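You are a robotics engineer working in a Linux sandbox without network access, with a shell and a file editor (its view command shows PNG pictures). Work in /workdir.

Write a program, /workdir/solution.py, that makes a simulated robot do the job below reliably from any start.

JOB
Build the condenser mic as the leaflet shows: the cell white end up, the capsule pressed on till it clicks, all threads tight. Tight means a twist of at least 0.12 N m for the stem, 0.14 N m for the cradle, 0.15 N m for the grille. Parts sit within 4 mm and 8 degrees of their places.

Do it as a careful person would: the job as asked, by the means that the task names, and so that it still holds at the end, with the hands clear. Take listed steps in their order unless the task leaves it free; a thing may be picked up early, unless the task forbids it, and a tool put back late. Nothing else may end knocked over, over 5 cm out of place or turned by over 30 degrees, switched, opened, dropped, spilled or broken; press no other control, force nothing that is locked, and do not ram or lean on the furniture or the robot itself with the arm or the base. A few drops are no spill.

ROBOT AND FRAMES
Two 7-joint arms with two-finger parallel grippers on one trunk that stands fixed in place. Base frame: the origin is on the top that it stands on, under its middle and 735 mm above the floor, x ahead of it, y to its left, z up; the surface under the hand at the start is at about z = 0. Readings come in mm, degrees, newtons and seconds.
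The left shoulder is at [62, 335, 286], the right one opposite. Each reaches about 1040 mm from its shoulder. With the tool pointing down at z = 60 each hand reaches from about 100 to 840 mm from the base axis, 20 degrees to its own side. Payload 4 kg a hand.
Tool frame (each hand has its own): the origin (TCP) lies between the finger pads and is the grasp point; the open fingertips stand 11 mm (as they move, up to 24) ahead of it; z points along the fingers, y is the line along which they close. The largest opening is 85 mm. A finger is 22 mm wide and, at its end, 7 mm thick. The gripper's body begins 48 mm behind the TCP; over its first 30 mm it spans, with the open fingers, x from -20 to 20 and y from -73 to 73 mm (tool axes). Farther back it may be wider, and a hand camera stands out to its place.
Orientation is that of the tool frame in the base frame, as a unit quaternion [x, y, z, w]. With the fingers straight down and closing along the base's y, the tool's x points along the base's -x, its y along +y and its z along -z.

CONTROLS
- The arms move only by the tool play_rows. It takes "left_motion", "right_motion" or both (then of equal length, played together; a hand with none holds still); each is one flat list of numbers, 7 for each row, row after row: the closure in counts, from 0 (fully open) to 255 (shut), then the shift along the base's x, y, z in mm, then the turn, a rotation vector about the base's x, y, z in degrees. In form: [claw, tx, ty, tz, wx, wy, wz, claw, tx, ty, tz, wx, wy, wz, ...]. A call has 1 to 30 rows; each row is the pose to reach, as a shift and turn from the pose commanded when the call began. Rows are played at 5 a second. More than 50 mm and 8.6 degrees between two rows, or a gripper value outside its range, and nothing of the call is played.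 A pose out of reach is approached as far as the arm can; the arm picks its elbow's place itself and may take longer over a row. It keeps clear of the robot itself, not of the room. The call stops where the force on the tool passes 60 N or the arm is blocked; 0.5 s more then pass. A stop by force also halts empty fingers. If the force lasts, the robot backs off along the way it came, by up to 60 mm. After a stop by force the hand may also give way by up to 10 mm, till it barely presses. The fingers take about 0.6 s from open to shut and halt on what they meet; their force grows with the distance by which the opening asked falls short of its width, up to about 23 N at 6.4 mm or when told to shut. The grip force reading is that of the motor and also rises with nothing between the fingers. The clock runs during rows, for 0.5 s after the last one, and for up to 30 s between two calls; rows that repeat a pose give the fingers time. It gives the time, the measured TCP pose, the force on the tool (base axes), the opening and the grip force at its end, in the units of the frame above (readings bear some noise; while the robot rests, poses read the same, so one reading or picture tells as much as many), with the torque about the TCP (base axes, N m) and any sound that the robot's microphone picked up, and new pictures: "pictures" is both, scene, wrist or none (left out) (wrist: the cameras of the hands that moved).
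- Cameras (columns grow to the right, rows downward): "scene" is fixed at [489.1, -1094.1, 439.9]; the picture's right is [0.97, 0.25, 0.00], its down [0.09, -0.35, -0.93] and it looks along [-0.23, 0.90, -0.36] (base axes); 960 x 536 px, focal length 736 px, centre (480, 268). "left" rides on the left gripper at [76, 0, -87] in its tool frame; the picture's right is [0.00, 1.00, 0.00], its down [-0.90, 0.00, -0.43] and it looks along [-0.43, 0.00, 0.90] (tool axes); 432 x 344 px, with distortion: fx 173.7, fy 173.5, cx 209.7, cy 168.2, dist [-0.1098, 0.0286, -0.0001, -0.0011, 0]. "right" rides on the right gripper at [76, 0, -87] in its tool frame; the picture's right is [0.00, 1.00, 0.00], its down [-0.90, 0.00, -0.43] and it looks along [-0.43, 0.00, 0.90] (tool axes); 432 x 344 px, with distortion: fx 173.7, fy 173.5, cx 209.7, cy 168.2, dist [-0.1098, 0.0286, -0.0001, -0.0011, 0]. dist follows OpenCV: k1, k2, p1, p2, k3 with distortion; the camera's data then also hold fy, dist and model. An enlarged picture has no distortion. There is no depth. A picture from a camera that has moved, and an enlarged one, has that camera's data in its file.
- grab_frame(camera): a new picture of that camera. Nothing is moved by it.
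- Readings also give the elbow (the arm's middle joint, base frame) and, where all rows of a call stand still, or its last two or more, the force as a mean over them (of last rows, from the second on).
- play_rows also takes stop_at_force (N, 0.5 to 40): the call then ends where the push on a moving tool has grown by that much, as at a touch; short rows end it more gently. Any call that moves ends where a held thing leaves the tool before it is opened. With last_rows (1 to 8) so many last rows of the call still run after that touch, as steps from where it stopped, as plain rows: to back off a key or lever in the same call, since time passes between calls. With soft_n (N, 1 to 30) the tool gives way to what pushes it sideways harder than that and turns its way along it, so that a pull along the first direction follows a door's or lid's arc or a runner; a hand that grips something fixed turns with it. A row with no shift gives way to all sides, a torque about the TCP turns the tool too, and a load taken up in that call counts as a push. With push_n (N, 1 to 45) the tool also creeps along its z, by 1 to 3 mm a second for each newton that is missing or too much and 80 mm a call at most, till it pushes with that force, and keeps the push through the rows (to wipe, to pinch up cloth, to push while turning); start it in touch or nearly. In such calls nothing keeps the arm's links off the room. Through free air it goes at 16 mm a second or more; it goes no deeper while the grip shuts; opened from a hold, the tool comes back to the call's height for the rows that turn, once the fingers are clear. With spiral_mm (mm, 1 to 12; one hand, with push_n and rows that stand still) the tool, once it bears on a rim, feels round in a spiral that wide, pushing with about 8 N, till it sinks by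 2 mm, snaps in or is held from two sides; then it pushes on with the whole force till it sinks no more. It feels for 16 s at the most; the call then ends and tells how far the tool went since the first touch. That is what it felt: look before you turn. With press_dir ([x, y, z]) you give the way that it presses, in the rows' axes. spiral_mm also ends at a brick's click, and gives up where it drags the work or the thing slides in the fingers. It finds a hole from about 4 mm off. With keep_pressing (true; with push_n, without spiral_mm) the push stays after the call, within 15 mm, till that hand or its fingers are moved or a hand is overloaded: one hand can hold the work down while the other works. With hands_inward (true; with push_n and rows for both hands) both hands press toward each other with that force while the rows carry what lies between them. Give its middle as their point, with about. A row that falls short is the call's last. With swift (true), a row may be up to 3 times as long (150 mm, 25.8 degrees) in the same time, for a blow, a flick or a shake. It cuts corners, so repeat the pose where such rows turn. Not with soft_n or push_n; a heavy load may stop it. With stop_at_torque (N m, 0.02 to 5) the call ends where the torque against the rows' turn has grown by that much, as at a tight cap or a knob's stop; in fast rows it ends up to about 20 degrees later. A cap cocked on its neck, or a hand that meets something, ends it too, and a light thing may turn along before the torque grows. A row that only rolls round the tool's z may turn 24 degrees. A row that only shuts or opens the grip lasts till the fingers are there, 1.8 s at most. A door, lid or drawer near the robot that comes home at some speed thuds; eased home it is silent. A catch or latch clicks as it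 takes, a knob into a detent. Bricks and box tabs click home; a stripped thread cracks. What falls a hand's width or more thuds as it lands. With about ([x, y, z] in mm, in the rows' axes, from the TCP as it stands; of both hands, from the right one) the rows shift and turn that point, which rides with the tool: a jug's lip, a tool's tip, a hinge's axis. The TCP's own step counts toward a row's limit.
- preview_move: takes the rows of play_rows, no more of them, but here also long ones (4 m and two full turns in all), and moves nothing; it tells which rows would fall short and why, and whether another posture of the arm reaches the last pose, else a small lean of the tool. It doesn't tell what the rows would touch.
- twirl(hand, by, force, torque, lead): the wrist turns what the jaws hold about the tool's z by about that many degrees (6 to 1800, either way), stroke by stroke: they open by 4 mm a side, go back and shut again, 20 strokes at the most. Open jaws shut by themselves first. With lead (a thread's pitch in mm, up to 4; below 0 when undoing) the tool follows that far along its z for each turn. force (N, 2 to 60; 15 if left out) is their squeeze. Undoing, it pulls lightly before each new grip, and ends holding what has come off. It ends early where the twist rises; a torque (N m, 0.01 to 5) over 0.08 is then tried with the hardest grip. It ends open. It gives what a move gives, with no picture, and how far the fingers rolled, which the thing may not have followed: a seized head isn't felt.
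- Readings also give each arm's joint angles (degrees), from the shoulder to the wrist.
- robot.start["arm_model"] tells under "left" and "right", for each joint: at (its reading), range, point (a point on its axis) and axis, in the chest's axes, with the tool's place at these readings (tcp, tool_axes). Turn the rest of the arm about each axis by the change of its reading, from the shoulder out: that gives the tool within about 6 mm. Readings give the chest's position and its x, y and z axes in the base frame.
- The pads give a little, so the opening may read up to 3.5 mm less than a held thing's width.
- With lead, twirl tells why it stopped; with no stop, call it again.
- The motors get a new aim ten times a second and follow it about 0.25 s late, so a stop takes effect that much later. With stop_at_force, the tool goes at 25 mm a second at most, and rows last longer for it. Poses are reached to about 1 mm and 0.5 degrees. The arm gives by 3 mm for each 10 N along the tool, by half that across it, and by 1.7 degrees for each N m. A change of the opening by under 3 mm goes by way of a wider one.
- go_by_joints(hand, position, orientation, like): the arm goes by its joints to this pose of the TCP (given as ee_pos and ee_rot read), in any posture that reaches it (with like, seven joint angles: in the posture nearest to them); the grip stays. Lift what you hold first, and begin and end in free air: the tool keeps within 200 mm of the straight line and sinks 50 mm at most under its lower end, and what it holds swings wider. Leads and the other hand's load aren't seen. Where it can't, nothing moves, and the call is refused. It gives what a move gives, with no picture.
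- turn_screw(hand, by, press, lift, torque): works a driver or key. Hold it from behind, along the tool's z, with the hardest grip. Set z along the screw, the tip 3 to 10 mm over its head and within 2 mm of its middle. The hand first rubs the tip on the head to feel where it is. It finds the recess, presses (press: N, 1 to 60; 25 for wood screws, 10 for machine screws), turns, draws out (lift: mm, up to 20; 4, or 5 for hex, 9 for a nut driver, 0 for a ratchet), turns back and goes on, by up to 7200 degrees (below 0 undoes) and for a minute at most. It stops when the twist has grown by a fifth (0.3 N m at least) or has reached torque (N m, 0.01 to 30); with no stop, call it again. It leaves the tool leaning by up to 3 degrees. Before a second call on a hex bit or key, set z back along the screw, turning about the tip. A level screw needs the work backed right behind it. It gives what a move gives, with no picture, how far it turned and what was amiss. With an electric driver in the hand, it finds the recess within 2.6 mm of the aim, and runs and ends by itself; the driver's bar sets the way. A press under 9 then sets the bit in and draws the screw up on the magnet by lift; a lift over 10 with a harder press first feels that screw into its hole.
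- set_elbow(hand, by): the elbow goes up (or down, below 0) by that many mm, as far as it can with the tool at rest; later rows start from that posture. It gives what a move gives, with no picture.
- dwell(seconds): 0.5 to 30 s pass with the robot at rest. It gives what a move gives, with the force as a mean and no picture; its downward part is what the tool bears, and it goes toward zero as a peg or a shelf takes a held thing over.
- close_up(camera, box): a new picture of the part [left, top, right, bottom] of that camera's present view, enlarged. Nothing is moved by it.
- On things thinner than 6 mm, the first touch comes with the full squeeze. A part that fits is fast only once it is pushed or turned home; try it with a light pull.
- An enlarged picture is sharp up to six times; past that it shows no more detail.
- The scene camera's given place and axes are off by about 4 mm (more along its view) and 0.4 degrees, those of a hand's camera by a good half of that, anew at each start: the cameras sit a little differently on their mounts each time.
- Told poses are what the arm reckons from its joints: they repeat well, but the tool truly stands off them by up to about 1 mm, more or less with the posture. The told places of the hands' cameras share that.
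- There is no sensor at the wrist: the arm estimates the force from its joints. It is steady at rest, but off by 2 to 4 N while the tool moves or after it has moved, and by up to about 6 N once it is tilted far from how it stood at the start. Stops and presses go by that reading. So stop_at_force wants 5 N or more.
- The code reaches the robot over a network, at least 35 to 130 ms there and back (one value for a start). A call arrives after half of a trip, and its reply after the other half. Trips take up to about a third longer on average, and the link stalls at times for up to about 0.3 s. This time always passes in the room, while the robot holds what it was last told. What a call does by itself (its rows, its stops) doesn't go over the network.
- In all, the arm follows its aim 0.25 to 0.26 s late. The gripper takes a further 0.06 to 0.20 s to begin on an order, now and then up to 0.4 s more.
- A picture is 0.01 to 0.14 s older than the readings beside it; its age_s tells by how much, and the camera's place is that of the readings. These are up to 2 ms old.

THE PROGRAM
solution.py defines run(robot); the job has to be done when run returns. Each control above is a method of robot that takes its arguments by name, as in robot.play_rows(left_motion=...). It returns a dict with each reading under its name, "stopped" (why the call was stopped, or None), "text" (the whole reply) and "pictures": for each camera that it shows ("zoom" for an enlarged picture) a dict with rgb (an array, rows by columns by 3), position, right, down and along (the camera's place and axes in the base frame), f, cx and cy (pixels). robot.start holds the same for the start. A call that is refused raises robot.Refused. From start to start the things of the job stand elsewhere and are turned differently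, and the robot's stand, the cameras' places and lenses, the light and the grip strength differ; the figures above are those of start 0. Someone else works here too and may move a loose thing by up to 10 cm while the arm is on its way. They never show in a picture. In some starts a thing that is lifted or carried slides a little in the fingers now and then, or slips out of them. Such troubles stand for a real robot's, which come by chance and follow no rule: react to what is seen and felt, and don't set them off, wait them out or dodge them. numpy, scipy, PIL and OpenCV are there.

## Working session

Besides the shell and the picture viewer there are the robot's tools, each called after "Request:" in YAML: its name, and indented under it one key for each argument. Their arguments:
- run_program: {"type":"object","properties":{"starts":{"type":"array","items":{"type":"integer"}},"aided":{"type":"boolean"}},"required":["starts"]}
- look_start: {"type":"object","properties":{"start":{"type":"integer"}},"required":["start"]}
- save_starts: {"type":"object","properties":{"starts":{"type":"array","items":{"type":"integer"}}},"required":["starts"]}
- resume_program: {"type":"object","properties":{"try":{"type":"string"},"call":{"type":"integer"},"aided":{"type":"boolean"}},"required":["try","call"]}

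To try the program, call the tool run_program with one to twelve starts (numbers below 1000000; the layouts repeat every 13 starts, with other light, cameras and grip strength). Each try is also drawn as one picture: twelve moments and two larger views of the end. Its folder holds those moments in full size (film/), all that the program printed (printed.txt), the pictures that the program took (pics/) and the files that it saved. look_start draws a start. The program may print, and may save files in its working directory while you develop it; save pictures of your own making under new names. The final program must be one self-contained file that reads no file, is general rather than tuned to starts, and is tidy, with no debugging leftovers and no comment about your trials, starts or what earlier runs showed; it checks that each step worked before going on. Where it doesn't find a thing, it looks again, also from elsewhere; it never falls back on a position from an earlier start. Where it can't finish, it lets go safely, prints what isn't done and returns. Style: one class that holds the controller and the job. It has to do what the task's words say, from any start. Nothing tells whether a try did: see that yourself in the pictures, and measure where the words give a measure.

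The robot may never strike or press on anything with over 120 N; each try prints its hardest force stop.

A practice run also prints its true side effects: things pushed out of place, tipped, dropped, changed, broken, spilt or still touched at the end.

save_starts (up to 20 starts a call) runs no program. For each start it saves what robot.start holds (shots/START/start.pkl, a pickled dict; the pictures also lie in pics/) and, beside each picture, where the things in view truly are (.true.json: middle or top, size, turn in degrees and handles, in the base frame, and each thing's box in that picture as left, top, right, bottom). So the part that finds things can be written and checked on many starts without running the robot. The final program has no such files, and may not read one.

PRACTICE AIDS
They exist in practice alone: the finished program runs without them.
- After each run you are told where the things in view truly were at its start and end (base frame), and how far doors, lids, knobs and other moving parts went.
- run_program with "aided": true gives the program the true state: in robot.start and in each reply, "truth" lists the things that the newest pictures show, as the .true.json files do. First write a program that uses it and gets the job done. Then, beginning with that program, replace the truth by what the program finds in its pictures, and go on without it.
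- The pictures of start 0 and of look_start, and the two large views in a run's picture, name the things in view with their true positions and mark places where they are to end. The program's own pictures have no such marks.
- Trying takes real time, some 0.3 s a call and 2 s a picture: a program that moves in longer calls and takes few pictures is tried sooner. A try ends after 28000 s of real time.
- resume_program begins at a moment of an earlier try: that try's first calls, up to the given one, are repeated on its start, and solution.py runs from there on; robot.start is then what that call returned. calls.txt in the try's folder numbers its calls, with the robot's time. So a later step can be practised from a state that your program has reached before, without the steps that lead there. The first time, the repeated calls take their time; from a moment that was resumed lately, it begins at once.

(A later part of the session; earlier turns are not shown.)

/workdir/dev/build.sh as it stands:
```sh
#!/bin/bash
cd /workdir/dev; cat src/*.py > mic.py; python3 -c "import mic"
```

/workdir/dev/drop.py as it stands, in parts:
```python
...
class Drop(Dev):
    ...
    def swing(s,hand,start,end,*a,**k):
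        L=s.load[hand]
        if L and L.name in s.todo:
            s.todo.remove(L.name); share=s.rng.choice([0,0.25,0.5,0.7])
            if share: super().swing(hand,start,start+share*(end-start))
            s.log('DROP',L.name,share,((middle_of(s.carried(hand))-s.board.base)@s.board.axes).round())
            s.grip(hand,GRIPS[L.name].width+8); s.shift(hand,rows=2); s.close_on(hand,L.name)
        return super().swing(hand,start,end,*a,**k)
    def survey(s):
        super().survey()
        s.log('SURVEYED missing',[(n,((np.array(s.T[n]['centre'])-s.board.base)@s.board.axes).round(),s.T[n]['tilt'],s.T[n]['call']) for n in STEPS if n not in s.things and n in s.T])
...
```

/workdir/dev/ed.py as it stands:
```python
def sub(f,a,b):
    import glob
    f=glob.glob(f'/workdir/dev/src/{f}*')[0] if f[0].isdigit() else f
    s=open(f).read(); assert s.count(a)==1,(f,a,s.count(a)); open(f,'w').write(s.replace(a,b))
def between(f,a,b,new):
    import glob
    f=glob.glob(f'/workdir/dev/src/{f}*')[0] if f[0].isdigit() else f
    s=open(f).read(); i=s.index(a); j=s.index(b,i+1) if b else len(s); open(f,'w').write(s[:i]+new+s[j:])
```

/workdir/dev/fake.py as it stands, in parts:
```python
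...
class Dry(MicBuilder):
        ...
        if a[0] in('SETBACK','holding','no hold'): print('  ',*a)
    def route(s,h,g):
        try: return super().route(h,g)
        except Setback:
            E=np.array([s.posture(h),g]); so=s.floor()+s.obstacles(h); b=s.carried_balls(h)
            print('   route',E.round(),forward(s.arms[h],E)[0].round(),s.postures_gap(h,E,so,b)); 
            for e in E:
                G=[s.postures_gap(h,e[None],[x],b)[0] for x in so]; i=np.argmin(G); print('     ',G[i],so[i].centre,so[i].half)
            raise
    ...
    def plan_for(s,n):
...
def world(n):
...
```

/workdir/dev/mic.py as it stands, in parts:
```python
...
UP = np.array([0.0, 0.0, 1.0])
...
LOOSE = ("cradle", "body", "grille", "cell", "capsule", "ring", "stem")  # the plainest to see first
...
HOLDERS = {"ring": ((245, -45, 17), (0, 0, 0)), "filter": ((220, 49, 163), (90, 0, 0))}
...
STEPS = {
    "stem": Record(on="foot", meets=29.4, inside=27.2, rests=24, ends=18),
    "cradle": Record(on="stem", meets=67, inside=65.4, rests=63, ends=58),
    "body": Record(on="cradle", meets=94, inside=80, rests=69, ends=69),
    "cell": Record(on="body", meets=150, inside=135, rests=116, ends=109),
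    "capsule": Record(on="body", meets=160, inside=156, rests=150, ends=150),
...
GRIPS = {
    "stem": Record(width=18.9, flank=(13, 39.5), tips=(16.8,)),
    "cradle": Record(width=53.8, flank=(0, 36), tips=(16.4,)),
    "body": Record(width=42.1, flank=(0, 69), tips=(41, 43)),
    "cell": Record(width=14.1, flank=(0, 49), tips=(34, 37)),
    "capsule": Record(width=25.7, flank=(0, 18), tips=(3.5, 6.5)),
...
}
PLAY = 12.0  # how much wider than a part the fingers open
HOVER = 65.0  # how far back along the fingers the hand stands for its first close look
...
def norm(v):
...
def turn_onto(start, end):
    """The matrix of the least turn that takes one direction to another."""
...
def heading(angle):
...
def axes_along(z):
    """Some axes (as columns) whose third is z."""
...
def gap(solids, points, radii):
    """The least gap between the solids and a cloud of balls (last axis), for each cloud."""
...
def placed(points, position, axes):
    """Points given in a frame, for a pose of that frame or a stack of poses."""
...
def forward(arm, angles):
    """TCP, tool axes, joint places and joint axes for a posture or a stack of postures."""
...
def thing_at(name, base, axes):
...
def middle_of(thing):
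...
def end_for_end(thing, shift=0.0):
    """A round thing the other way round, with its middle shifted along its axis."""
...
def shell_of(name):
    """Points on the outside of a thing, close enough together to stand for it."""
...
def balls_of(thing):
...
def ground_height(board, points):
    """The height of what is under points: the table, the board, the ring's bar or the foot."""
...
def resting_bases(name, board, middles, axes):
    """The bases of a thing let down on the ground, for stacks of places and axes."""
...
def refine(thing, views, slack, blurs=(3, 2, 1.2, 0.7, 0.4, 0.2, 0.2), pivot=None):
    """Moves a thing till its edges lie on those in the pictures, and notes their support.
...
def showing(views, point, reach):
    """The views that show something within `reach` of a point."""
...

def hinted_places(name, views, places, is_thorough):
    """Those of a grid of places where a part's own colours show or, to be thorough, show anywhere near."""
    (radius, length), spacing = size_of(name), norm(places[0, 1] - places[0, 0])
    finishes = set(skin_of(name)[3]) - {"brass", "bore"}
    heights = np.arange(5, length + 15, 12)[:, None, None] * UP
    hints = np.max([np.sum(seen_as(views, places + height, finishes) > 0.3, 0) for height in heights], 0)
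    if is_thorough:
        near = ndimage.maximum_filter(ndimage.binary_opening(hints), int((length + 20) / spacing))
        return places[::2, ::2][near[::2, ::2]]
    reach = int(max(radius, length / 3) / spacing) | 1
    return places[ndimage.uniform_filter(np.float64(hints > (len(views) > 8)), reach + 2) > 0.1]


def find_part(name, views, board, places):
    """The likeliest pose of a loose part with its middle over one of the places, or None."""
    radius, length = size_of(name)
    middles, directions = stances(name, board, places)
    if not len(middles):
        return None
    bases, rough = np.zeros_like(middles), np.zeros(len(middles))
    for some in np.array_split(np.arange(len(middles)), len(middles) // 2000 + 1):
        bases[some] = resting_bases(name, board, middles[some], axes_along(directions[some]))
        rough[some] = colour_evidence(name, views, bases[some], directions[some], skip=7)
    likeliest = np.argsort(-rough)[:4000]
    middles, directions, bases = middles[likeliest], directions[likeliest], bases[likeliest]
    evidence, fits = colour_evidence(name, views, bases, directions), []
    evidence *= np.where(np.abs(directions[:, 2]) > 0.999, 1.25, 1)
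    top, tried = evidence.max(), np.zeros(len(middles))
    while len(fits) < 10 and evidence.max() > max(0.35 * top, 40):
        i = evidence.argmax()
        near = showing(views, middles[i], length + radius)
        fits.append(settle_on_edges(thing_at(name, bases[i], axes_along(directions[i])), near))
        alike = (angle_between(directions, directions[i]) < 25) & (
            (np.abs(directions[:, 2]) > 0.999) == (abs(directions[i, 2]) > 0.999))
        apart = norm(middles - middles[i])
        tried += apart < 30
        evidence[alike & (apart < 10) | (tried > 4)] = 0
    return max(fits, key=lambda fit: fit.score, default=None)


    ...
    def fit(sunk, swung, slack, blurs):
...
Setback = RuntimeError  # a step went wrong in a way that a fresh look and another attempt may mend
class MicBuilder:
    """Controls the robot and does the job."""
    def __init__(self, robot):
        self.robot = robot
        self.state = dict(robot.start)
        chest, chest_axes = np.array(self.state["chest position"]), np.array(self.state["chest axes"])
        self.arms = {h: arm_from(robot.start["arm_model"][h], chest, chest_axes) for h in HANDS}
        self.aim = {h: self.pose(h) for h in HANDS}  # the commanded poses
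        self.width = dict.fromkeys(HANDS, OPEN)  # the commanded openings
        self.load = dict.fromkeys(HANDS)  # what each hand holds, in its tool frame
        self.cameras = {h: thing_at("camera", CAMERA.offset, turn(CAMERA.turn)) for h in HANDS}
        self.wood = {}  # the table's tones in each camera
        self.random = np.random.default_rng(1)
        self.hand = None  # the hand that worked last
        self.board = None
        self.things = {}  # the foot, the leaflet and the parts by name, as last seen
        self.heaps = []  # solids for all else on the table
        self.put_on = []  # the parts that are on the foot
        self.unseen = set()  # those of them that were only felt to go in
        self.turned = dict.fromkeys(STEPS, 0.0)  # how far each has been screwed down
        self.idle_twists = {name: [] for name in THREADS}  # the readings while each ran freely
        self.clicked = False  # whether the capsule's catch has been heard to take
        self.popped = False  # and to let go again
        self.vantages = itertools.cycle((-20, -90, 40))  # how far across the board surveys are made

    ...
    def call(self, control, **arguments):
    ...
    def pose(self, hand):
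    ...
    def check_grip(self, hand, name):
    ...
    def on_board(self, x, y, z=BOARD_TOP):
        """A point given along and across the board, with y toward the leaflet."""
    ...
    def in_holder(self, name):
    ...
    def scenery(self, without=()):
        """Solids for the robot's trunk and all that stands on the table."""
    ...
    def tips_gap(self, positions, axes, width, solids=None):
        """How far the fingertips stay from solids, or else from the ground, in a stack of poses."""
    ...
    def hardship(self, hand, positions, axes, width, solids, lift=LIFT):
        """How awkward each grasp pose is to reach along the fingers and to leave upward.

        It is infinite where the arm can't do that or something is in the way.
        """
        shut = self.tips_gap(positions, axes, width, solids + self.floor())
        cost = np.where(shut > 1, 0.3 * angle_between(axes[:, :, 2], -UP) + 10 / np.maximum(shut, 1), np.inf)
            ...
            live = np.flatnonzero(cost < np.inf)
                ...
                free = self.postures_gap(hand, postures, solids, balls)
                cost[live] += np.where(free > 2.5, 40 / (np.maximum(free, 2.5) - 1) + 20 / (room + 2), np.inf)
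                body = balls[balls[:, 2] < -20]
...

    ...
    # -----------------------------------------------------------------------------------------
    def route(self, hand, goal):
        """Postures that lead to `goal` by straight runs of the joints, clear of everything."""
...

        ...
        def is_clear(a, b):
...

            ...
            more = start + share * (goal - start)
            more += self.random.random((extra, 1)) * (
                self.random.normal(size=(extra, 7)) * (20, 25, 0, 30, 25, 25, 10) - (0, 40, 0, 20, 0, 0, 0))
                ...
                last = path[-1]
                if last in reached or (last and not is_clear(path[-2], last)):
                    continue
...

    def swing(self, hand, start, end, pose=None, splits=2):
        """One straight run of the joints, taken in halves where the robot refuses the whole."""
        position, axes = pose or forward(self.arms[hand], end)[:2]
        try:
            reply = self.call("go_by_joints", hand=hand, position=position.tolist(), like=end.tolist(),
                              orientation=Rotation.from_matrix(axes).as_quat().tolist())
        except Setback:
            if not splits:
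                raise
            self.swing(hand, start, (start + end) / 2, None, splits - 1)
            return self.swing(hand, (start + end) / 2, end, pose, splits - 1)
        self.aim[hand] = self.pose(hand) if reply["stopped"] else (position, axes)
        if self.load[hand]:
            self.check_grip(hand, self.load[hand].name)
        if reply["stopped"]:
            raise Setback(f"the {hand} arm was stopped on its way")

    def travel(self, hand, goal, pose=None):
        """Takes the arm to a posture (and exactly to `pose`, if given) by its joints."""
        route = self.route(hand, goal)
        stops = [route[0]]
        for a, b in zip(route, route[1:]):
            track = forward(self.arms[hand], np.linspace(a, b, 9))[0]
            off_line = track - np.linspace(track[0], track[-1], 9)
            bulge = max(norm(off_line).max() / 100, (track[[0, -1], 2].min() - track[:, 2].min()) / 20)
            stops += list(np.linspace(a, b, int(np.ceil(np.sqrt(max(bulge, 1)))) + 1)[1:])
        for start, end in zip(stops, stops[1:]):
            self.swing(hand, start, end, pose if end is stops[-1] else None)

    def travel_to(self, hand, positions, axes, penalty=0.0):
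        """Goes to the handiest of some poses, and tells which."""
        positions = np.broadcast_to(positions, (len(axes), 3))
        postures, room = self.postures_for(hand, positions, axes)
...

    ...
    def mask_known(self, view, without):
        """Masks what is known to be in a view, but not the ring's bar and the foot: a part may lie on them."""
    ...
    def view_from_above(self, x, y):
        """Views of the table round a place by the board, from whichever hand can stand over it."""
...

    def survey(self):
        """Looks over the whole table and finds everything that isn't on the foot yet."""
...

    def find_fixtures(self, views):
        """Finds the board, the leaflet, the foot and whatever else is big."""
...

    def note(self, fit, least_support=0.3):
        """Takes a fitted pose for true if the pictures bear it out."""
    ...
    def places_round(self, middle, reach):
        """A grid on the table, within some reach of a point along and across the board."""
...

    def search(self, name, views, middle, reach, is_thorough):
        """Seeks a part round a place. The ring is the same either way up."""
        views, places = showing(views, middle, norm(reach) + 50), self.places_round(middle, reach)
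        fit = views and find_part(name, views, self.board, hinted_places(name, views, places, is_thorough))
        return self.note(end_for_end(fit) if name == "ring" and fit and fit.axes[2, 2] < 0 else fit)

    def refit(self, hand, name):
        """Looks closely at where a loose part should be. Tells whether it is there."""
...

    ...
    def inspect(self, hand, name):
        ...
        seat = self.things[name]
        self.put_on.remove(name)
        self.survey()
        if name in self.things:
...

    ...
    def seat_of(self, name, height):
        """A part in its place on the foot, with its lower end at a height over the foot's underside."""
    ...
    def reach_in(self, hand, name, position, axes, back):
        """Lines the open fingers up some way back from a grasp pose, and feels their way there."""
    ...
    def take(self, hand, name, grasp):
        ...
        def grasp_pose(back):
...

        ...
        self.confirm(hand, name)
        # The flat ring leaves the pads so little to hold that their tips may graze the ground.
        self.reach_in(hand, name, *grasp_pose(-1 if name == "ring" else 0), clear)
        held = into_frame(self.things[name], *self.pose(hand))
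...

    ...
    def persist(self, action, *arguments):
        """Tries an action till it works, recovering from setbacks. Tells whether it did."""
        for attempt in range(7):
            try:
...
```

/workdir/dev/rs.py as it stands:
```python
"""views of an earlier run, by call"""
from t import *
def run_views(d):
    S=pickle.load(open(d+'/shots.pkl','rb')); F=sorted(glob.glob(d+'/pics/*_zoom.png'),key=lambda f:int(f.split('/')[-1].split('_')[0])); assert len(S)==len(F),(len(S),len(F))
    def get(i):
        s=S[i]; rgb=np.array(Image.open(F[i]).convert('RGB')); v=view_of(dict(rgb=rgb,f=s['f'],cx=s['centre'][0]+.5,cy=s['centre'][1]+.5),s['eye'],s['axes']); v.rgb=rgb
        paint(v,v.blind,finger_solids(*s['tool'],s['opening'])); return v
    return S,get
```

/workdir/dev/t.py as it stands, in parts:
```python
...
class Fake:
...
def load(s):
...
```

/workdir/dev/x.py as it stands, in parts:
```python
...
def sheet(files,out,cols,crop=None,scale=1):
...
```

```bash
cd /workdir/runs; sed -n '125,175p' 026_start1/log.txt | grep -v "note \(filter\|ring\)" | cut -c1-170; grep -l refused 02[0-6]*/log.txt | while read f; do echo $f $(grep -c refused $f); done; grep -h refused 02[0-6]*/log.txt | sed 's/.*refused: //' | sort | uniq -c
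```

```text
[480 t=648 rt=1131] DROP grille 0.5 [ 123. -176.   81.]
[484 t=652 rt=1135]   closed right grille 0.0 22.3 dF [-0.1 -0.1  0.2]
[484 t=652 rt=1135] SETBACK mount the grille is not between the fingers
[510 t=669 rt=1172]   note grille True 0.63 [ 198. -120.   26.] tilt 180 [ 0.96 -0.72  1.49]
[510 t=669 rt=1172] SURVEYED missing []
[510 t=669 rt=1194] PLAN grille left cost 192 tilt 45 slant 135 (array([-143.,   22.,   30.]), array([-1.,  0.,  0.]))
[517 t=710 rt=1227]   fit_at_rest grille sup 0.43 d [-0.94  0.76 -1.98] rot 0.0 tilt 180.0 truth err [ 0.02  0.04 -0.49] tilt 180
[522 t=713 rt=1231]   fit_at_rest grille sup 0.41 d [-0.15  0.18 -0.  ] rot 0.0 tilt 180.0 truth err [-0.13  0.22 -0.49] tilt 180
[529 t=721 rt=1241]   closed left grille 42.5 28.3 dF [-0.4  1.5  1.1]
[534 t=730 rt=1257]   fit_in_hand grille sup 0.43 d [ 0.47 -0.02 -0.11] rot 0.1 tilt 89.9 truth err [1.38 0.73 0.5 ] tilt 90
[539 t=737 rt=1267]   ! play_rows stopped in row 10 (left hand): the force on the tool changed by as much as was asked; the commanded pose now lies on the row's line, as 
[539 t=737 rt=1267] lowered ('grille', 21.3, 146) 7.4/16.0 [ 0.3 -2.1  1.3] clicked True False
[542 t=739 rt=1271]   fit_at_rest grille sup 0.53 d [0.38 2.78 0.02] rot 0.2 tilt 90.0 truth err [ 1.47  0.81 -0.72] tilt 90
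[542 t=739 rt=1272]   fit_at_rest grille sup 0.33 d [-0.66  3.51 -0.01] rot 1.0 tilt 90.0 truth err [ 0.43  1.01 -0.74] tilt 90
[542 t=739 rt=1272]   fit_at_rest grille sup 0.43 d [-1.58  2.94 -0.01] rot 0.2 tilt 90.0 truth err [ 6.52  0.76 -0.74] tilt 90
[542 t=739 rt=1272]   fit_at_rest grille sup 0.34 d [ 3.79  3.13 -0.01] rot 0.5 tilt 90.0 truth err [-2.12  0.85 -0.75] tilt 90
[542 t=739 rt=1275] PLAN grille left cost 78 tilt 45 slant 45 (array([-220.,  -20.,    9.]), array([0., 0., 1.]))
[545 t=747 rt=1282]   refused go_by_joints was refused: it found no way there; nothing moved
[547 t=749 rt=1284]   refused go_by_joints was refused: it found no way there; nothing moved
[549 t=751 rt=1286]   refused go_by_joints was refused: it found no way there; nothing moved
[549 t=751 rt=1286] SETBACK mount go_by_joints was refused: it found no way there; nothing moved
[551 t=753 rt=1292] PLAN grille left cost 74 tilt 45 slant 45 (array([-220.,  -20.,    9.]), array([0., 0., 1.]))
[553 t=757 rt=1296]   refused go_by_joints was refused: it found no way there; nothing moved
[555 t=758 rt=1297]   refused go_by_joints was refused: it found no way there; nothing moved
[557 t=759 rt=1298]   refused go_by_joints was refused: it found no way there; nothing moved
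[557 t=759 rt=1298] SETBACK mount go_by_joints was refused: it found no way there; nothing moved
[559 t=761 rt=1304] PLAN grille left cost 74 tilt 45 slant 45 (array([-220.,  -20.,    9.]), array([0., 0., 1.]))
[561 t=764 rt=1307]   refused go_by_joints was refused: it found no way there; nothing moved
[562 t=764 rt=1307]   refused go_by_joints was refused: it found no way there; nothing moved
[563 t=764 rt=1307]   refused go_by_joints was refused: it found no way there; nothing moved
[563 t=764 rt=1307] SETBACK mount go_by_joints was refused: it found no way there; nothing moved
[565 t=766 rt=1318] PLAN grille left cost 75 tilt 45 slant 45 (array([-220.,  -20.,    9.]), array([0., 0., 1.]))
[569 t=774 rt=1325]   fit_at_rest grille sup 0.59 d [-0.99 -0.12 -0.03] rot 0.1 tilt 90.0 truth err [ 0.48  0.65 -0.74] tilt 90
[569 t=774 rt=1325]   fit_at_rest grille sup 0.27 d [ 0.45 -0.25 -0.02] rot 0.0 tilt 90.0 truth err [ 1.92  0.55 -0.74] tilt 90
[569 t=774 rt=1325]   fit_at_rest grille sup 0.29 d [ 1.03 -0.35 -0.03] rot 0.4 tilt 90.0 truth err [ 9.51  0.61 -0.74] tilt 90
[569 t=774 rt=1325]   fit_at_rest grille sup 0.26 d [ 0.13 -0.12 -0.03] rot 0.2 tilt 90.0 truth err [-5.39  0.63 -0.74] tilt 90
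[573 t=776 rt=1328]   fit_at_rest grille sup 0.54 d [-0.18 -0.12 -0.  ] rot 0.1 tilt 90.0 truth err [ 0.31  0.55 -0.75] tilt 90
[573 t=776 rt=1328]   fit_at_rest grille sup 0.27 d [ 1.23 -0.1   0.  ] rot 0.2 tilt 90.0 truth err [ 1.71  0.45 -0.74] tilt 90
[573 t=776 rt=1328]   fit_at_rest grille sup 0.27 d [-0.34 -0.2  -0.  ] rot 0.2 tilt 90.0 truth err [ 7.14  0.49 -0.74] tilt 90
[573 t=776 rt=1328]   fit_at_rest grille sup 0.22 d [ 0.82 -0.4   0.  ] rot 0.3 tilt 90.0 truth err [-5.7   0.41 -0.74] tilt 90
[577 t=783 rt=1336]   closed left grille 41.9 27.3 dF [ 0.2 -1.6  0. ]
[583 t=793 rt=1355]   fit_in_hand grille sup 0.50 d [-0.64 -0.03 -0.32] rot 0.2 tilt 0.3 truth err [-0.53  0.26 -0.21] tilt 0
[588 t=801 rt=1366]   ! play_rows stopped in row 13 (left hand): the force on the tool changed by as much as was asked; the commanded pose now lies on the row's line, as 
[588 t=801 rt=1366] lowered ('grille', -0.1, 146) 8.0/16.0 [ 1.  -2.  -0.9] clicked True False
[591 t=803 rt=1370]   fit_at_rest grille sup 0.49 d [ 1.5  -0.32 -0.02] rot 0.0 tilt 0.0 truth err [ 1.12  0.57 -0.52] tilt 0
[591 t=803 rt=1370] PLAN grille left cost 11 tilt 0 slant 0 
[595 t=808 rt=1375]   fit_at_rest grille sup 0.62 d [-0.32 -0.46  0.02] rot 0.0 tilt 0.0 truth err [ 0.8   0.11 -0.49] tilt 0
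[600 t=812 rt=1379]   fit_at_rest grille sup 0.55 d [-0.44  0.39  0.01] rot 0.0 tilt 0.0 truth err [ 0.36  0.5  -0.48] tilt 0
[607 t=819 rt=1390]   closed left grille 41.9 27.9 dF [ 0.4  0.2 -0.2]
[612 t=827 rt=1402]   fit_in_hand grille sup 0.56 d [ 0.15  0.03 -0.13] rot 0.3 tilt 0.4 truth err [0.19 0.34 0.09] tilt 0
020_start0/log.txt 1
020_start7/log.txt 2
020_start8/log.txt 1
023_start12/log.txt 1
023_start2/log.txt 2
023_start3/log.txt 1
023_start4/log.txt 1
024_start11/log.txt 1
024_start26/log.txt 1
024_start3/log.txt 1
024_start33/log.txt 4
026_start1/log.txt 12
026_start12/log.txt 1
026_start2/log.txt 2
026_start3/log.txt 1
026_start8/log.txt 2
      1 [288 t=414 rt=636] refused left [ 69.  73.  -1.  25.  29.  69. 111.] [ 58.  15.   0.  91. -25.  58. -30.] [ 69.  73.  -1.  25.  29.  69. 111.]
      1 [289 t=414 rt=636] refused left [ 69.  73.  -1.  25.  29.  69. 111.] [63. 44. -0. 58.  2. 63. 41.] [ 69.  73.  -1.  25.  29.  69. 111.]
      1 [561 t=845 rt=1227] refused left [  66.   51.    0.   40.   -4.   89. -111.] [ 76.  25.   0.  83.   7.  29. 113.] [  66.   51.    0.   40.   -4.   89. -111.]
      1 [81 t=133 rt=231] refused right [-25. -11.  -0.  89.  71.   7. -16.] [-40.  25.  -0. 102.  93. -35. -10.] [-27. -11.  -2.  89.  70.   7. -16.]
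      1 [86 t=126 rt=248] refused left [49. 21. -0. 48.  7. 30. 87.] [52. 56.  0. 62.  3. 40. 83.] [49. 21.  0. 48.  6. 30. 88.]
     29 it found no way there; nothing moved
```

```bash
cd /workdir/dev; export OMP_NUM_THREADS=1 OPENBLAS_NUM_THREADS=1; cat > t10.py <<'E'
from rs import *
S,get=run_views('/workdir/runs/026_start8'); ims=[]
for i,s in enumerate(S):
    if s['call'] in (488,540,568) or 577<s['call']<600:
        t=s['truth'].get('cell'); P,A=s['tool']
        if t and len(ims)<6: print(s['call'],'cell in tool',(np.array(t['centre'])-P)@A,'tool z',A[:,2],'y',A[:,1],'P',P,'open',s['opening'],t['centre']); ims.append(get(i).rgb)
sheet(ims,'/tmp/a.png',3)
S,get=run_views('/workdir/runs/026_start1')
for s in S:
    if 525<s['call']<580: print(s['call'],s['hand'],s['tool'][0],s['tool'][1][:,2],s['tool'][1][:,0])
E
python3 t10.py | uniq -w 4; sed -n '/577 t=882/,$p' ../runs/026_start8/log.txt | grep -v fit_at_rest | head -8 | cut -c1-170
```

```text
488 cell in tool [ 1.24 -0.28 39.49] tool z [-0.26  0.02 -0.97] y [-0.96  0.13  0.26] P [ 171.1 -302.7   45.2] open 26.0 [161.0, -303.0, 7.0]
540 cell in tool [-9.89  0.82 46.84] tool z [-0.31  0.13 -0.94] y [-0.92 -0.28  0.26] P [ 166.4 -282.3   48.9] open 25.6 [149.0, -267.0, 7.0]
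568 cell in tool [-8.82  0.58 43.28] tool z [-0.19 -0.24 -0.95] y [-0.92 -0.29  0.26] P [ 146.8 -270.6   49.5] open 26.0 [135.0, -273.0, 7.0]
580 cell in tool [-7.79  7.46 91.88] tool z [-0.31 -0.27 -0.91] y [-0.88 -0.28  0.38] P [ 166.7 -256.1   89.1] open 26.0 [129.0, -276.0, 7.0]
585 cell in tool [-9.85  0.43 43.4 ] tool z [-0.3  -0.28 -0.91] y [-0.88 -0.29  0.38] P [ 146.2 -272.5   47.9] open 26.0 [129.0, -276.0, 7.0]
596 cell in tool [-9.85 -0.25 23.62] tool z [ 0.13 -0.01 -0.99] y [-0.   -1.    0.01] P [ 155.7 -106.1   89.7] open 13.6 [149.0, -106.0, 65.0]
534 left [ 235.9 -114.3   85. ] [-0.71  0.01 -0.71] [ 0.71 -0.   -0.71]
542 left [ 281.2 -113.1   81. ] [-0.7   0.   -0.71] [ 0.71 -0.   -0.7 ]
569 left [ 176.2 -116.8   84.7] [ 0.71  0.09 -0.7 ] [ 0.71 -0.09  0.7 ]
573 left [ 185.8 -116.1   74.3] [ 0.71  0.09 -0.7 ] [ 0.71 -0.09  0.7 ]
[577 t=882 rt=1525] PLAN cell left cost 225 tilt 25 slant 98 (array([-238.,  -63.,   16.]), array([1., 0., 0.]))
[592 t=904 rt=1547]   closed left cell 13.6 26.0 dF [-0.2  0.  -0.3]
[596 t=913 rt=1560]   fit_in_hand cell sup 0.47 d [-0.43 -0.03 -0.26] rot 0.1 tilt 89.9 truth err [ 0.56 -0.26  0.67] tilt 92
[598 t=918 rt=1566]   ! play_rows stopped in row 11 (left hand): the force on the tool changed by as much as was asked; the commanded pose now lies on the row's line, as 
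[598 t=918 rt=1566] lowered ('cell', 7.9, 116) 6.8/16.0 [0.4 0.  0.3] clicked False False
[603 t=922 rt=1575] PLAN cell left cost 134 tilt 30 slant 60 (array([-220.,  -45.,    9.]), array([0., 0., 1.]))
[618 t=942 rt=1595]   closed left cell 14.0 25.7 dF [-0.2 -0.1 -0.2]
[624 t=954 rt=1615]   fit_in_hand cell sup 0.58 d [-0.87 -1.65 -1.61] rot 3.9 tilt 4.0 truth err [-0.08  0.81  0.11] tilt 4
```

```bash
cd /workdir/dev; export OMP_NUM_THREADS=1 OPENBLAS_NUM_THREADS=1; python3 - <<'E'
from ed import *
sub('50','''    def route(self, hand, goal):''','''    def route(self, hand, goal, is_detour):''')
sub('50','''            more += self.random.random((extra, 1)) * (''','''            more += self.random.uniform(0.6 * is_detour, 1, (extra, 1)) * (''')
sub('50','''                if last in reached or (last and not is_clear(path[-2], last)):''','''                if last in reached or is_detour and path == (0, 1) or last and not is_clear(path[-2], last):''')
between('50','    def swing(','    def travel_to(','''    def swing(self, hand, start, end, pose=None, splits=2):
        """One straight run of the joints, taken in halves where the robot refuses the whole. Tells whether it went."""
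        position, axes = pose or forward(self.arms[hand], end)[:2]
        try:
            reply = self.call("go_by_joints", hand=hand, position=position.tolist(), like=end.tolist(),
                              orientation=Rotation.from_matrix(axes).as_quat().tolist())
        except Setback:
            return (splits > 0 and self.swing(hand, start, (start + end) / 2, None, splits - 1)
                    and self.swing(hand, (start + end) / 2, end, pose, splits - 1))
        self.aim[hand] = self.pose(hand) if reply["stopped"] else (position, axes)
        if self.load[hand]:
            self.check_grip(hand, self.load[hand].name)
        if reply["stopped"]:
            raise Setback(f"the {hand} arm was stopped on its way")
        return True

    def travel(self, hand, goal, pose=None):
        """Takes the arm to a posture (and exactly to `pose`, if given), by a detour if the shortest way is refused."""
        for is_detour in (False, True, True):
            route = self.route(hand, goal, is_detour)
            stops = [route[0]]
            for a, b in zip(route, route[1:]):
                track = forward(self.arms[hand], np.linspace(a, b, 9))[0]
                off_line = track - np.linspace(track[0], track[-1], 9)
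                bulge = max(norm(off_line).max() / 100, (track[[0, -1], 2].min() - track[:, 2].min()) / 20)
                stops += list(np.linspace(a, b, int(np.ceil(np.sqrt(max(bulge, 1)))) + 1)[1:])
            if all(self.swing(hand, start, end, pose if end is stops[-1] else None)
                   for start, end in zip(stops, stops[1:])):
                return
        raise Setback(f"every way for the {hand} arm was refused")

''')
sub('50','''        self.vantages = ''','''        self.clearance = CLEARANCES[0]  # how near a grasp may bring the arm to other things
        self.vantages = ''')
sub('50','''np.where(free > 2.5, 40 / (np.maximum(free, 2.5) - 1) + 20 / (room + 2), np.inf)''','''np.where(free > self.clearance, 40 / (np.maximum(free, 2) - 1) + 20 / (room + 2), np.inf)''')
sub('20','''PLAY = 12.0''','''CLEARANCES = (2.5, 0.5)
PLAY = 12.0''')
sub('fake.py','''    def route(s,h,g):
        try: return super().route(h,g)''','''    def route(s,h,g,*a):
        try: return super().route(h,g,*a)''')
E
./build.sh; cat > t11.py <<'E'
from t import *
from fake import world
import copy,sys
rng=np.random.default_rng(0)
def setup(n,upto):
    W=world(n); m=MicBuilder(Fake(n)); m.board=W['board']; m.things=W['things']; m.heaps=W['heaps']; m.board.foot=m.things['foot']; m.hand='right'
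    for k in list(STEPS)[:upto]: m.things[k]=m.seat_of(k,STEPS[k].ends); m.put_on.append(k)
    return m
def tr(m,name):
    out=[]
    for c in (2.5,1.0,0,-1.5):
        m.clearance=c; th=m.things[name]; t=time.time()
        try: p=m.plan_for(name); out.append(f'{c}: {p.hand} {p.cost:.0f} {"goal" if p.goal else ""} {time.time()-t:.0f}s'); break
        except Setback: m.things[name]=th; out.append(f'{c}: none')
    print(name,out,flush=True)
if sys.argv[1]=='6':
  for i in range(8):
    m=setup(6,3)
    for k in('cell','filter'): m.things[k].base=m.things[k].base+rng.normal(size=3)*(1.5,1.5,.7)
    tr(m,'cell')
else:
    m=setup(7,4); m.things['capsule']=thing_at('capsule',(150,28,9),np.eye(3)); tr(m,'capsule')
    for i in range(24):
        n=[7,6,0,4][i%4]; k=['capsule','cell','grille','body','ring','capsule'][i%6]; m=setup(n,list(STEPS).index(k)); del m.things[k]
        while 1:
            a=rng.uniform(0,360); A=axes_along([UP,heading(rng.uniform(0,360)),heading(rng.uniform(0,360)),-UP][rng.integers(4) if k!='ring' else 0]); th=thing_at(k,resting_bases(k,m.board,m.things['foot'].base+rng.uniform(70,130)*heading(a),A),A)
            if gap(m.scenery(),placed(shell_of(k),th.base,th.axes)[None],0)[0]>0.5: break
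        m.things[k]=th; print(n,((middle_of(th)-m.board.base)@m.board.axes).round(),round(A[2,2]),end=' '); tr(m,k)
E
(timeout 400 python3 t11.py 6 > o1.txt 2>&1 & timeout 400 python3 t11.py 7 > o2.txt 2>&1; wait); cat o1.txt o2.txt
```

```text
cell ['2.5: right 65 goal 6s']
cell ['2.5: right 65 goal 4s']
cell ['2.5: right 68 goal 4s']
cell ['2.5: right 67 goal 4s']
cell ['2.5: right 64 goal 4s']
cell ['2.5: right 67 goal 4s']
cell ['2.5: right 66 goal 4s']
cell ['2.5: right 65 goal 4s']
capsule ['2.5: none', '1.0: none', '0: none', '-1.5: none']
7 [ 90. -78.  18.] 1 capsule ['2.5: right 29  1s']
6 [53. 88. 34.] 1 cell ['2.5: right 19  1s']
0 [ 62. -81.  34.] -1 grille ['2.5: right 206 goal 17s']
4 [-98.  50.  50.] 1 body ['2.5: right 23  1s']
7 [ 13. 111.  11.] 1 ring ['2.5: right 35  1s']
6 [-65. -78.  18.] 1 capsule ['2.5: left 37  0s']
0 [-85.  36.  18.] 1 capsule ['2.5: right 38  0s']
4 [-30. -85.  34.] -1 cell ['2.5: none', '1.0: none', '0: none', '-1.5: none']
7 [106.  61.  30.] 0 grille ['2.5: right 95 goal 3s']
6 [-42. 110.  40.] -1 body ['2.5: right 172 goal 20s']
0 [   3. -127.    2.] 1 ring ['2.5: left 74  4s']
4 [-92. -92.  22.] 0 capsule ['2.5: left 197 goal 15s']
7 [32. 97. 22.] 0 capsule ['2.5: right 173 goal 13s']
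6 [110.  25.  16.] 0 cell ['2.5: right 212 goal 10s']
0 [119.  45.  34.] -1 grille ['2.5: right 198 goal 15s']
4 [81. 98. 50.] -1 body ['2.5: right 181 goal 17s']
7 [-96.  71.  11.] 1 ring ['2.5: right 52  1s']
6 [-11. -85.  18.] 1 capsule ['2.5: left 72  4s']
0 [125. -26.  18.] 1 capsule ['2.5: right 25  0s']
4 [ -48. -114.    7.] 0 cell ['2.5: left 155 goal 2s']
7 [-102.   16.   33.] -1 grille ['2.5: right 160 goal 16s']
6 [94. 43. 30.] 0 body ['2.5: right 131 goal 4s']
0 [-19. -92.  11.] 1 ring ['2.5: left 82  3s']
4 [92. 21. 22.] 0 capsule ['2.5: right 147 goal 3s']
```

```bash
cd /workdir/dev; export OMP_NUM_THREADS=1 OPENBLAS_NUM_THREADS=1; python3 - <<'E'
from ed import *
sub('50','''        self.clearance = CLEARANCES[0]  # how near a grasp may bring the arm to other things
''','')
sub('50','''np.where(free > self.clearance, 40 / (np.maximum(free, 2) - 1) + 20 / (room + 2), np.inf)''','''np.where(free > 2.5, 40 / (np.maximum(free, 2.5) - 1) + 20 / (room + 2), np.inf)''')
sub('20','''CLEARANCES = (2.5, 0.5)
''','')
E
./build.sh; grep "note \(cell\|filter\)\|PLAN cell\|no hand" ../runs/026_start6/log.txt | cut -c1-150; echo; grep -h "note .* True" ../runs/02[3-6]*/log.txt | awk '{for(i=1;i<=NF;i++) if($i=="tilt") t=$(i+1); if (t>2 && t<178) print $5,t}' | sort -k1,1 -k2n | awk '{a[$1]=a[$1]" "$2} END{for(k in a) print k,a[k]}'
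```

```text
[36 t=29 rt=130]   note filter True 0.60 [220.  45. 163.] tilt 0 [ 0.55  0.44 59.  ]
[36 t=29 rt=205]   note cell True 0.62 [243.  76.  35.] tilt 0 [ 0.78 -0.11  1.25]
[169 t=236 rt=534]   note filter True 0.46 [220.  45. 163.] tilt 0 [ 0.62  0.33 59.  ]
[169 t=236 rt=550]   note cell True 0.34 [ 79. -96.  11.] tilt 87 [-171.88  164.    -22.57]
[331 t=483 rt=915] SETBACK mount no hand can take the cell where it is
[361 t=515 rt=955]   note filter True 0.46 [220.  45. 163.] tilt 0 [ 0.51  0.18 59.  ]
[361 t=515 rt=970]   note cell True 0.61 [243.  76.  35.] tilt 0 [ 0.21 -0.    1.49]
[361 t=515 rt=977] PLAN cell right cost 64 tilt 30 slant 30 (array([-160.,    5.,    9.]), array([0., 0., 1.]))
[408 t=576 rt=1046]   note filter True 0.53 [220.  45. 163.] tilt 0 [ 0.68 -0.02 59.  ]
[408 t=576 rt=1057]   note cell True 0.60 [244.  76.  35.] tilt 0 [ 0.85 -1.26  0.57]
[408 t=576 rt=1070] PLAN cell right cost 65 tilt 30 slant 30 (array([-160.,    5.,    9.]), array([0., 0., 1.]))
[440 t=634 rt=1133] PLAN cell right cost 14 tilt 0 slant 0 
[630 t=879 rt=1471]   note filter True 0.51 [220.  44. 163.] tilt 0 [ 0.81 -0.09 59.  ]
[654 t=896 rt=1499]   note filter True 0.51 [221.  44. 163.] tilt 0 [ 0.32 -0.84 59.  ]
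[678 t=914 rt=1527]   note filter True 0.57 [220.  44. 163.] tilt 0 [ 0.92 -0.11 59.  ]
[703 t=937 rt=1562]   note filter True 0.51 [221.  45. 163.] tilt 0 [ 1.3  -1.01 59.  ]
[727 t=957 rt=1592]   note filter True 0.53 [221.  44. 163.] tilt 0 [ 0.53 -0.99 59.  ]
[751 t=975 rt=1622]   note filter True 0.59 [220.  44. 163.] tilt 0 [ 0.6  -0.46 59.  ]

capsule  7 10 11 11 15 15 24 24 26 27 27 29 99
cradle  19 21
cell  84 87 87 88 88 88 88 89 89 89 89
body  89
grille  14 15 15 15 15 16 88 88 88 89 89 89 89 89 90
stem  70 71 71 85 89 90 91 91 91 92 94 105 115
```

```bash
cd /workdir/dev; export OMP_NUM_THREADS=1 OPENBLAS_NUM_THREADS=1; python3 - <<'E'
from ed import *
between('60','    def survey(','    def find_fixtures(','''    def survey(self, lost=None):
        """Looks over the whole table and finds everything that isn't on the foot yet.

        A part that doesn't show is taken to be hidden where it was last seen, unless it is the `lost` one.
        """
        along = (190, 0, -190) if self.hand != "left" else (-190, 0, 190)
        y = next(self.vantages)
        views = [view for x in along for view in self.view_from_above(x, y)]
        if "foot" not in self.things:
            self.find_fixtures(views)
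        self.things.pop(lost, None)
        loose = [name for name in LOOSE + ("filter",) if name not in self.put_on]
        last_seen = {name: self.things.pop(name) for name in loose if name in self.things}
        for guess in [self.in_holder(name) for name in HOLDERS if name in loose] + list(last_seen.values()):
            self.note(refine(guess, views, (2, 2, 0, 0, 0, 2)))
        for is_thorough, name in itertools.product((False, True), loose):
            if name not in self.things:
                for view in views:
                    self.mask_known(view, without=())
                self.search(name, views, self.on_board(0, -10, 0), (380, 250), is_thorough)
        self.things = last_seen | self.things

''')
sub('60','''        self.put_on.remove(name)
        self.survey()''','''        self.put_on.remove(name)
        self.survey(lost=name)''')
sub('47','''    return max(fits, key=lambda fit: fit.score, default=None)
''','''    return levelled(max(fits, key=lambda fit: fit.score), board) if fits else None
''')
sub('47','''def hinted_places(''','''def levelled(part, board):
    """Sets a part quite level if it lies about level on even ground, and the ring, which has no top, upright."""
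    axis = part.axes[:, 2]
    if abs(axis[2]) < 0.11 and np.ptp(ground_height(board, balls_of(part)[:, :3])) == 0:
        axes = turn_onto(axis, axis * (1, 1, 0)) @ part.axes
        part.base, part.axes = resting_bases(part.name, board, middle_of(part), axes), axes
    elif part.name == "ring" and axis[2] < 0:
        other_way = end_for_end(part)
        part.base, part.axes = other_way.base, other_way.axes
    return part


def hinted_places(''')
between('60','    def search(','    def refit(','''    def search(self, name, views, middle, reach, is_thorough):
        """Seeks a part round a place. Tells whether it was found."""
        views, places = showing(views, middle, norm(reach) + 50), self.places_round(middle, reach)
        return self.note(views and find_part(name, views, self.board, hinted_places(name, views, places, is_thorough)))

''')
sub('70','''        # The flat ring leaves the pads so little to hold that their tips may graze the ground.
        self.reach_in(hand, name, *grasp_pose(-1 if name == "ring" else 0), clear)''','''        # The flat ring and a thin part that lies leave the pads so little to hold that they may graze the ground.
        is_low = name == "ring" or name in ("cell", "stem") and self.tips_gap(*grasp_pose(0), GRIPS[name].width) < 4
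        self.reach_in(hand, name, *grasp_pose(-1 if is_low else 0), clear)''')
sub('80','''        for attempt in range(7):''','''        for attempt in range(10):''')
sub('drop.py','''    def survey(s):
        super().survey()''','''    def survey(s,**k):
        super().survey(**k)''')
sub('drop.py','''            if share: super().swing(hand,start,start+share*(end-start))''','''            if share: super().swing(hand,start,start+share*(end-start))''')
E
./build.sh; sed -n '/def mask_known/,/def view_from_above/p' src/60_look.py; grep -n "def survey" -A6 fake.py; awk 'length>120' mic.py; python3 t6.py 2>&1 | tail -30
```

```text
    def mask_known(self, view, without):
        """Masks what is known to be in a view, but not the ring's bar and the foot: a part may lie on them."""
        view.known, on_foot = view.blind.copy(), np.zeros_like(view.blind)
        foot = solids_of(self.things["foot"])[:1] if "foot" in self.things else []
        grounds = np.array([solid.centre for solid in solids_of(self.board)[-1:] + foot])
        paint(view, view.known, [s for s in self.scenery(without) if norm(s.centre - grounds).min() > 1], margin=2)
        if "leaflet" in self.things:
            paint(view, view.known, solids_of(self.things["leaflet"]), margin=4)
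        paint(view, on_foot, foot if "foot" not in without else [], margin=2)
        view.odds[on_foot > 0] *= [finish not in ("dark", "bore") for finish in FINISHES]

    def view_from_above(self, x, y):
34:    def survey(s,y=-20):
35-        for x in (190,0,-190): s.view_from_above(x,y); print(s.hand[0],end='')
36-        print(); s.things=copy.deepcopy(s.W['things']); s.heaps=s.W['heaps']; s.board.foot=s.things['foot']
37-    def confirm(s,h,n): pass
38-    def refit_load(s,h): return True
39-    def check_mount(s,h,n,**k): pass
40-    def is_in_place(s,h,n): return True
    ('cell', array([ 351., -442.,   34.]), array([0., 0., 1.]), np.float64(0.4), 84)
    ('capsule', array([ 172., -343.,   14.]), array([-0.4, -0. ,  0.9]), np.float64(0.55), 248)
    ('ring', array([ 230., -445.,   19.]), array([0., 0., 1.]), np.float64(0.55), 619)
    ('filter', array([ 320., -420.,  163.]), array([-1., -0.,  0.]), np.float64(0.4), 323)
    ('body', array([ 108., -229.,   17.]), array([-1. , -0.3,  0.1]), np.float64(0.26), 20)
    ('body', array([ 120., -229.,   21.]), array([-1.,  0., -0.]), np.float64(0.52), 367)
['body', 'grille', 'cell', 'capsule', 'ring', 'filter', 'cradle', 'stem', 'foot', 'leaflet'] 9.589383363723755
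    ('ring', array([ 229., -448.,   19.]), array([0., 0., 1.]), np.float64(0.62), 432)
    ('filter', array([ 320., -421.,  163.]), array([-1.,  0.,  0.]), np.float64(0.47), 536)
    ('body', array([  89., -192.,   40.]), array([0., 0., 1.]), np.float64(0.09), -74)
    ('grille', array([ 156., -279.,   24.]), array([0., 0., 1.]), np.float64(0.59), 484)
    ('cell', array([ 350., -444.,   34.]), array([0., 0., 1.]), np.float64(0.56), 432)
    ('capsule', array([ 171., -346.,   14.]), array([-0.4, -0. ,  0.9]), np.float64(0.57), 264)
    ('ring', array([ 229., -448.,   19.]), array([0., 0., 1.]), np.float64(0.63), 435)
    ('filter', array([ 320., -421.,  163.]), array([-1.,  0.,  0.]), np.float64(0.47), 536)
    ('body', array([  77., -232.,   21.]), array([-1.,  0., -0.]), np.float64(0.23), -8)
    ('body', array([ 118., -233.,   21.]), array([-1.,  0.,  0.]), np.float64(0.57), 307)
['body', 'grille', 'cell', 'capsule', 'ring', 'filter', 'cradle', 'stem', 'foot', 'leaflet'] 7.651582956314087
    ('ring', array([ 229., -447.,   19.]), array([0., 0., 1.]), np.float64(0.58), 379)
    ('filter', array([ 319., -422.,  163.]), array([-1.,  0.,  0.]), np.float64(0.44), 613)
    ('body', array([  91., -195.,   40.]), array([0., 0., 1.]), np.float64(0.09), -174)
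    ('grille', array([ 156., -278.,   24.]), array([0., 0., 1.]), np.float64(0.54), 417)
    ('cell', array([ 350., -444.,   34.]), array([0., 0., 1.]), np.float64(0.49), 155)
    ('capsule', array([ 172., -345.,   14.]), array([-0.4, -0. ,  0.9]), np.float64(0.55), 243)
    ('ring', array([ 229., -447.,   19.]), array([0., 0., 1.]), np.float64(0.58), 378)
    ('filter', array([ 319., -422.,  163.]), array([-1.,  0.,  0.]), np.float64(0.44), 613)
    ('body', array([ 102., -227.,   21.]), array([-1.,  0., -0.]), np.float64(0.17), -87)
    ('body', array([ 119., -233.,   21.]), array([-1.,  0., -0.]), np.float64(0.57), 426)
['body', 'grille', 'cell', 'capsule', 'ring', 'filter', 'cradle', 'stem', 'foot', 'leaflet'] 9.50405478477478
316.156
```

```bash
cd /workdir/dev; ls; cmp ../solution.py solution_025.py && echo same; cat sv.py; wc -l mic.py
```

```text
__pycache__
ba.py
build.sh
cal1.pkl
cal1.py
cal2.pkl
cal2.py
cal3.py
cal4.py
col.py
cstat.py
d11.py
d7.py
dbg.py
dbgrun.py
det.py
drop.py
e1.py
e2.py
e3.py
e4.py
e5.py
ed.py
ev.py
fake.py
ff.py
mic.py
o1.txt
o2.txt
rj.py
rs.py
solution_025.py
src
src_023
src_024pre
src_025
src_edges
stat.pkl
stub.py
sv.py
t.py
t1.py
t10.py
t11.py
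t2.py
t3.py
t4.py
t5.py
t6.py
t7.py
t8.py
t9.py
tf.py
top.py
v.py
worlds
worlds_old
x.py
yaws.py
same
"""replays the first survey of a run with the present code"""
from rs import *
class Re(MicBuilder):
    def note(s,g,*a):
        ok=super().note(g,*a); s.last[g.name if g else None]=g; return ok
    def view_from_above(s,x,y):
        idx=s.groups.pop(0); hand=s.S[idx[0]]['hand']; s.hand=hand
        s.extra=[i for i in range(idx[-1]+1,idx[-1]+2) if s.S[i]['f']<200]
        return s.colour_in(hand,[s.get(i) for i in idx],without=STEPS)
    def snap(s,*a,**k): return s.get(s.extra[0])
def one(d):
    S,get=run_views(d); n=int(d.split('start')[-1])
    m=Re(Fake(n%13)); m.S,m.get,m.last=S,get,{}
    idx=[i for i,s in enumerate(S) if i>5 and s['f']>200][:18]; m.groups=[idx[:6],idx[6:12],idx[12:]]
    T={}
    for i in range(idx[-1]+1): T.update(S[i]['truth'])
    b=T['board']; m.board=thing_at('board',np.array(b['centre'])*[1,1,0],turn(b['yaw']*UP)); m.board.foot=None
    t0=time.time(); m.survey(); out=[]
    for k in ('foot','filter')+LOOSE:
        g=m.things.get(k)
        if g is None: out.append(f'{k} NONE'); continue
        e=middle_of(g)-T[k]['centre']; tilt=angle_between(end_of(g)[1],UP)
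        if k in('foot','filter'): e[2]=0
        bad=norm(e)>3 or abs(tilt-T[k]['tilt'])>3
        out.append(f"{k} {norm(e):.1f} {tilt:.0f}/{T[k]['tilt']} s{g.support:.2f}{' BAD '+str(e) if bad else ''}")
    print(d.split('/')[-1],f'{time.time()-t0:.0f}s',' | '.join(out),flush=True)
    return m
if __name__=='__main__':
    for d in sys.argv[1:]: one('/workdir/runs/'+d)
    import resource; print(resource.getrusage(0).ru_maxrss/1e3)
2054 mic.py
```

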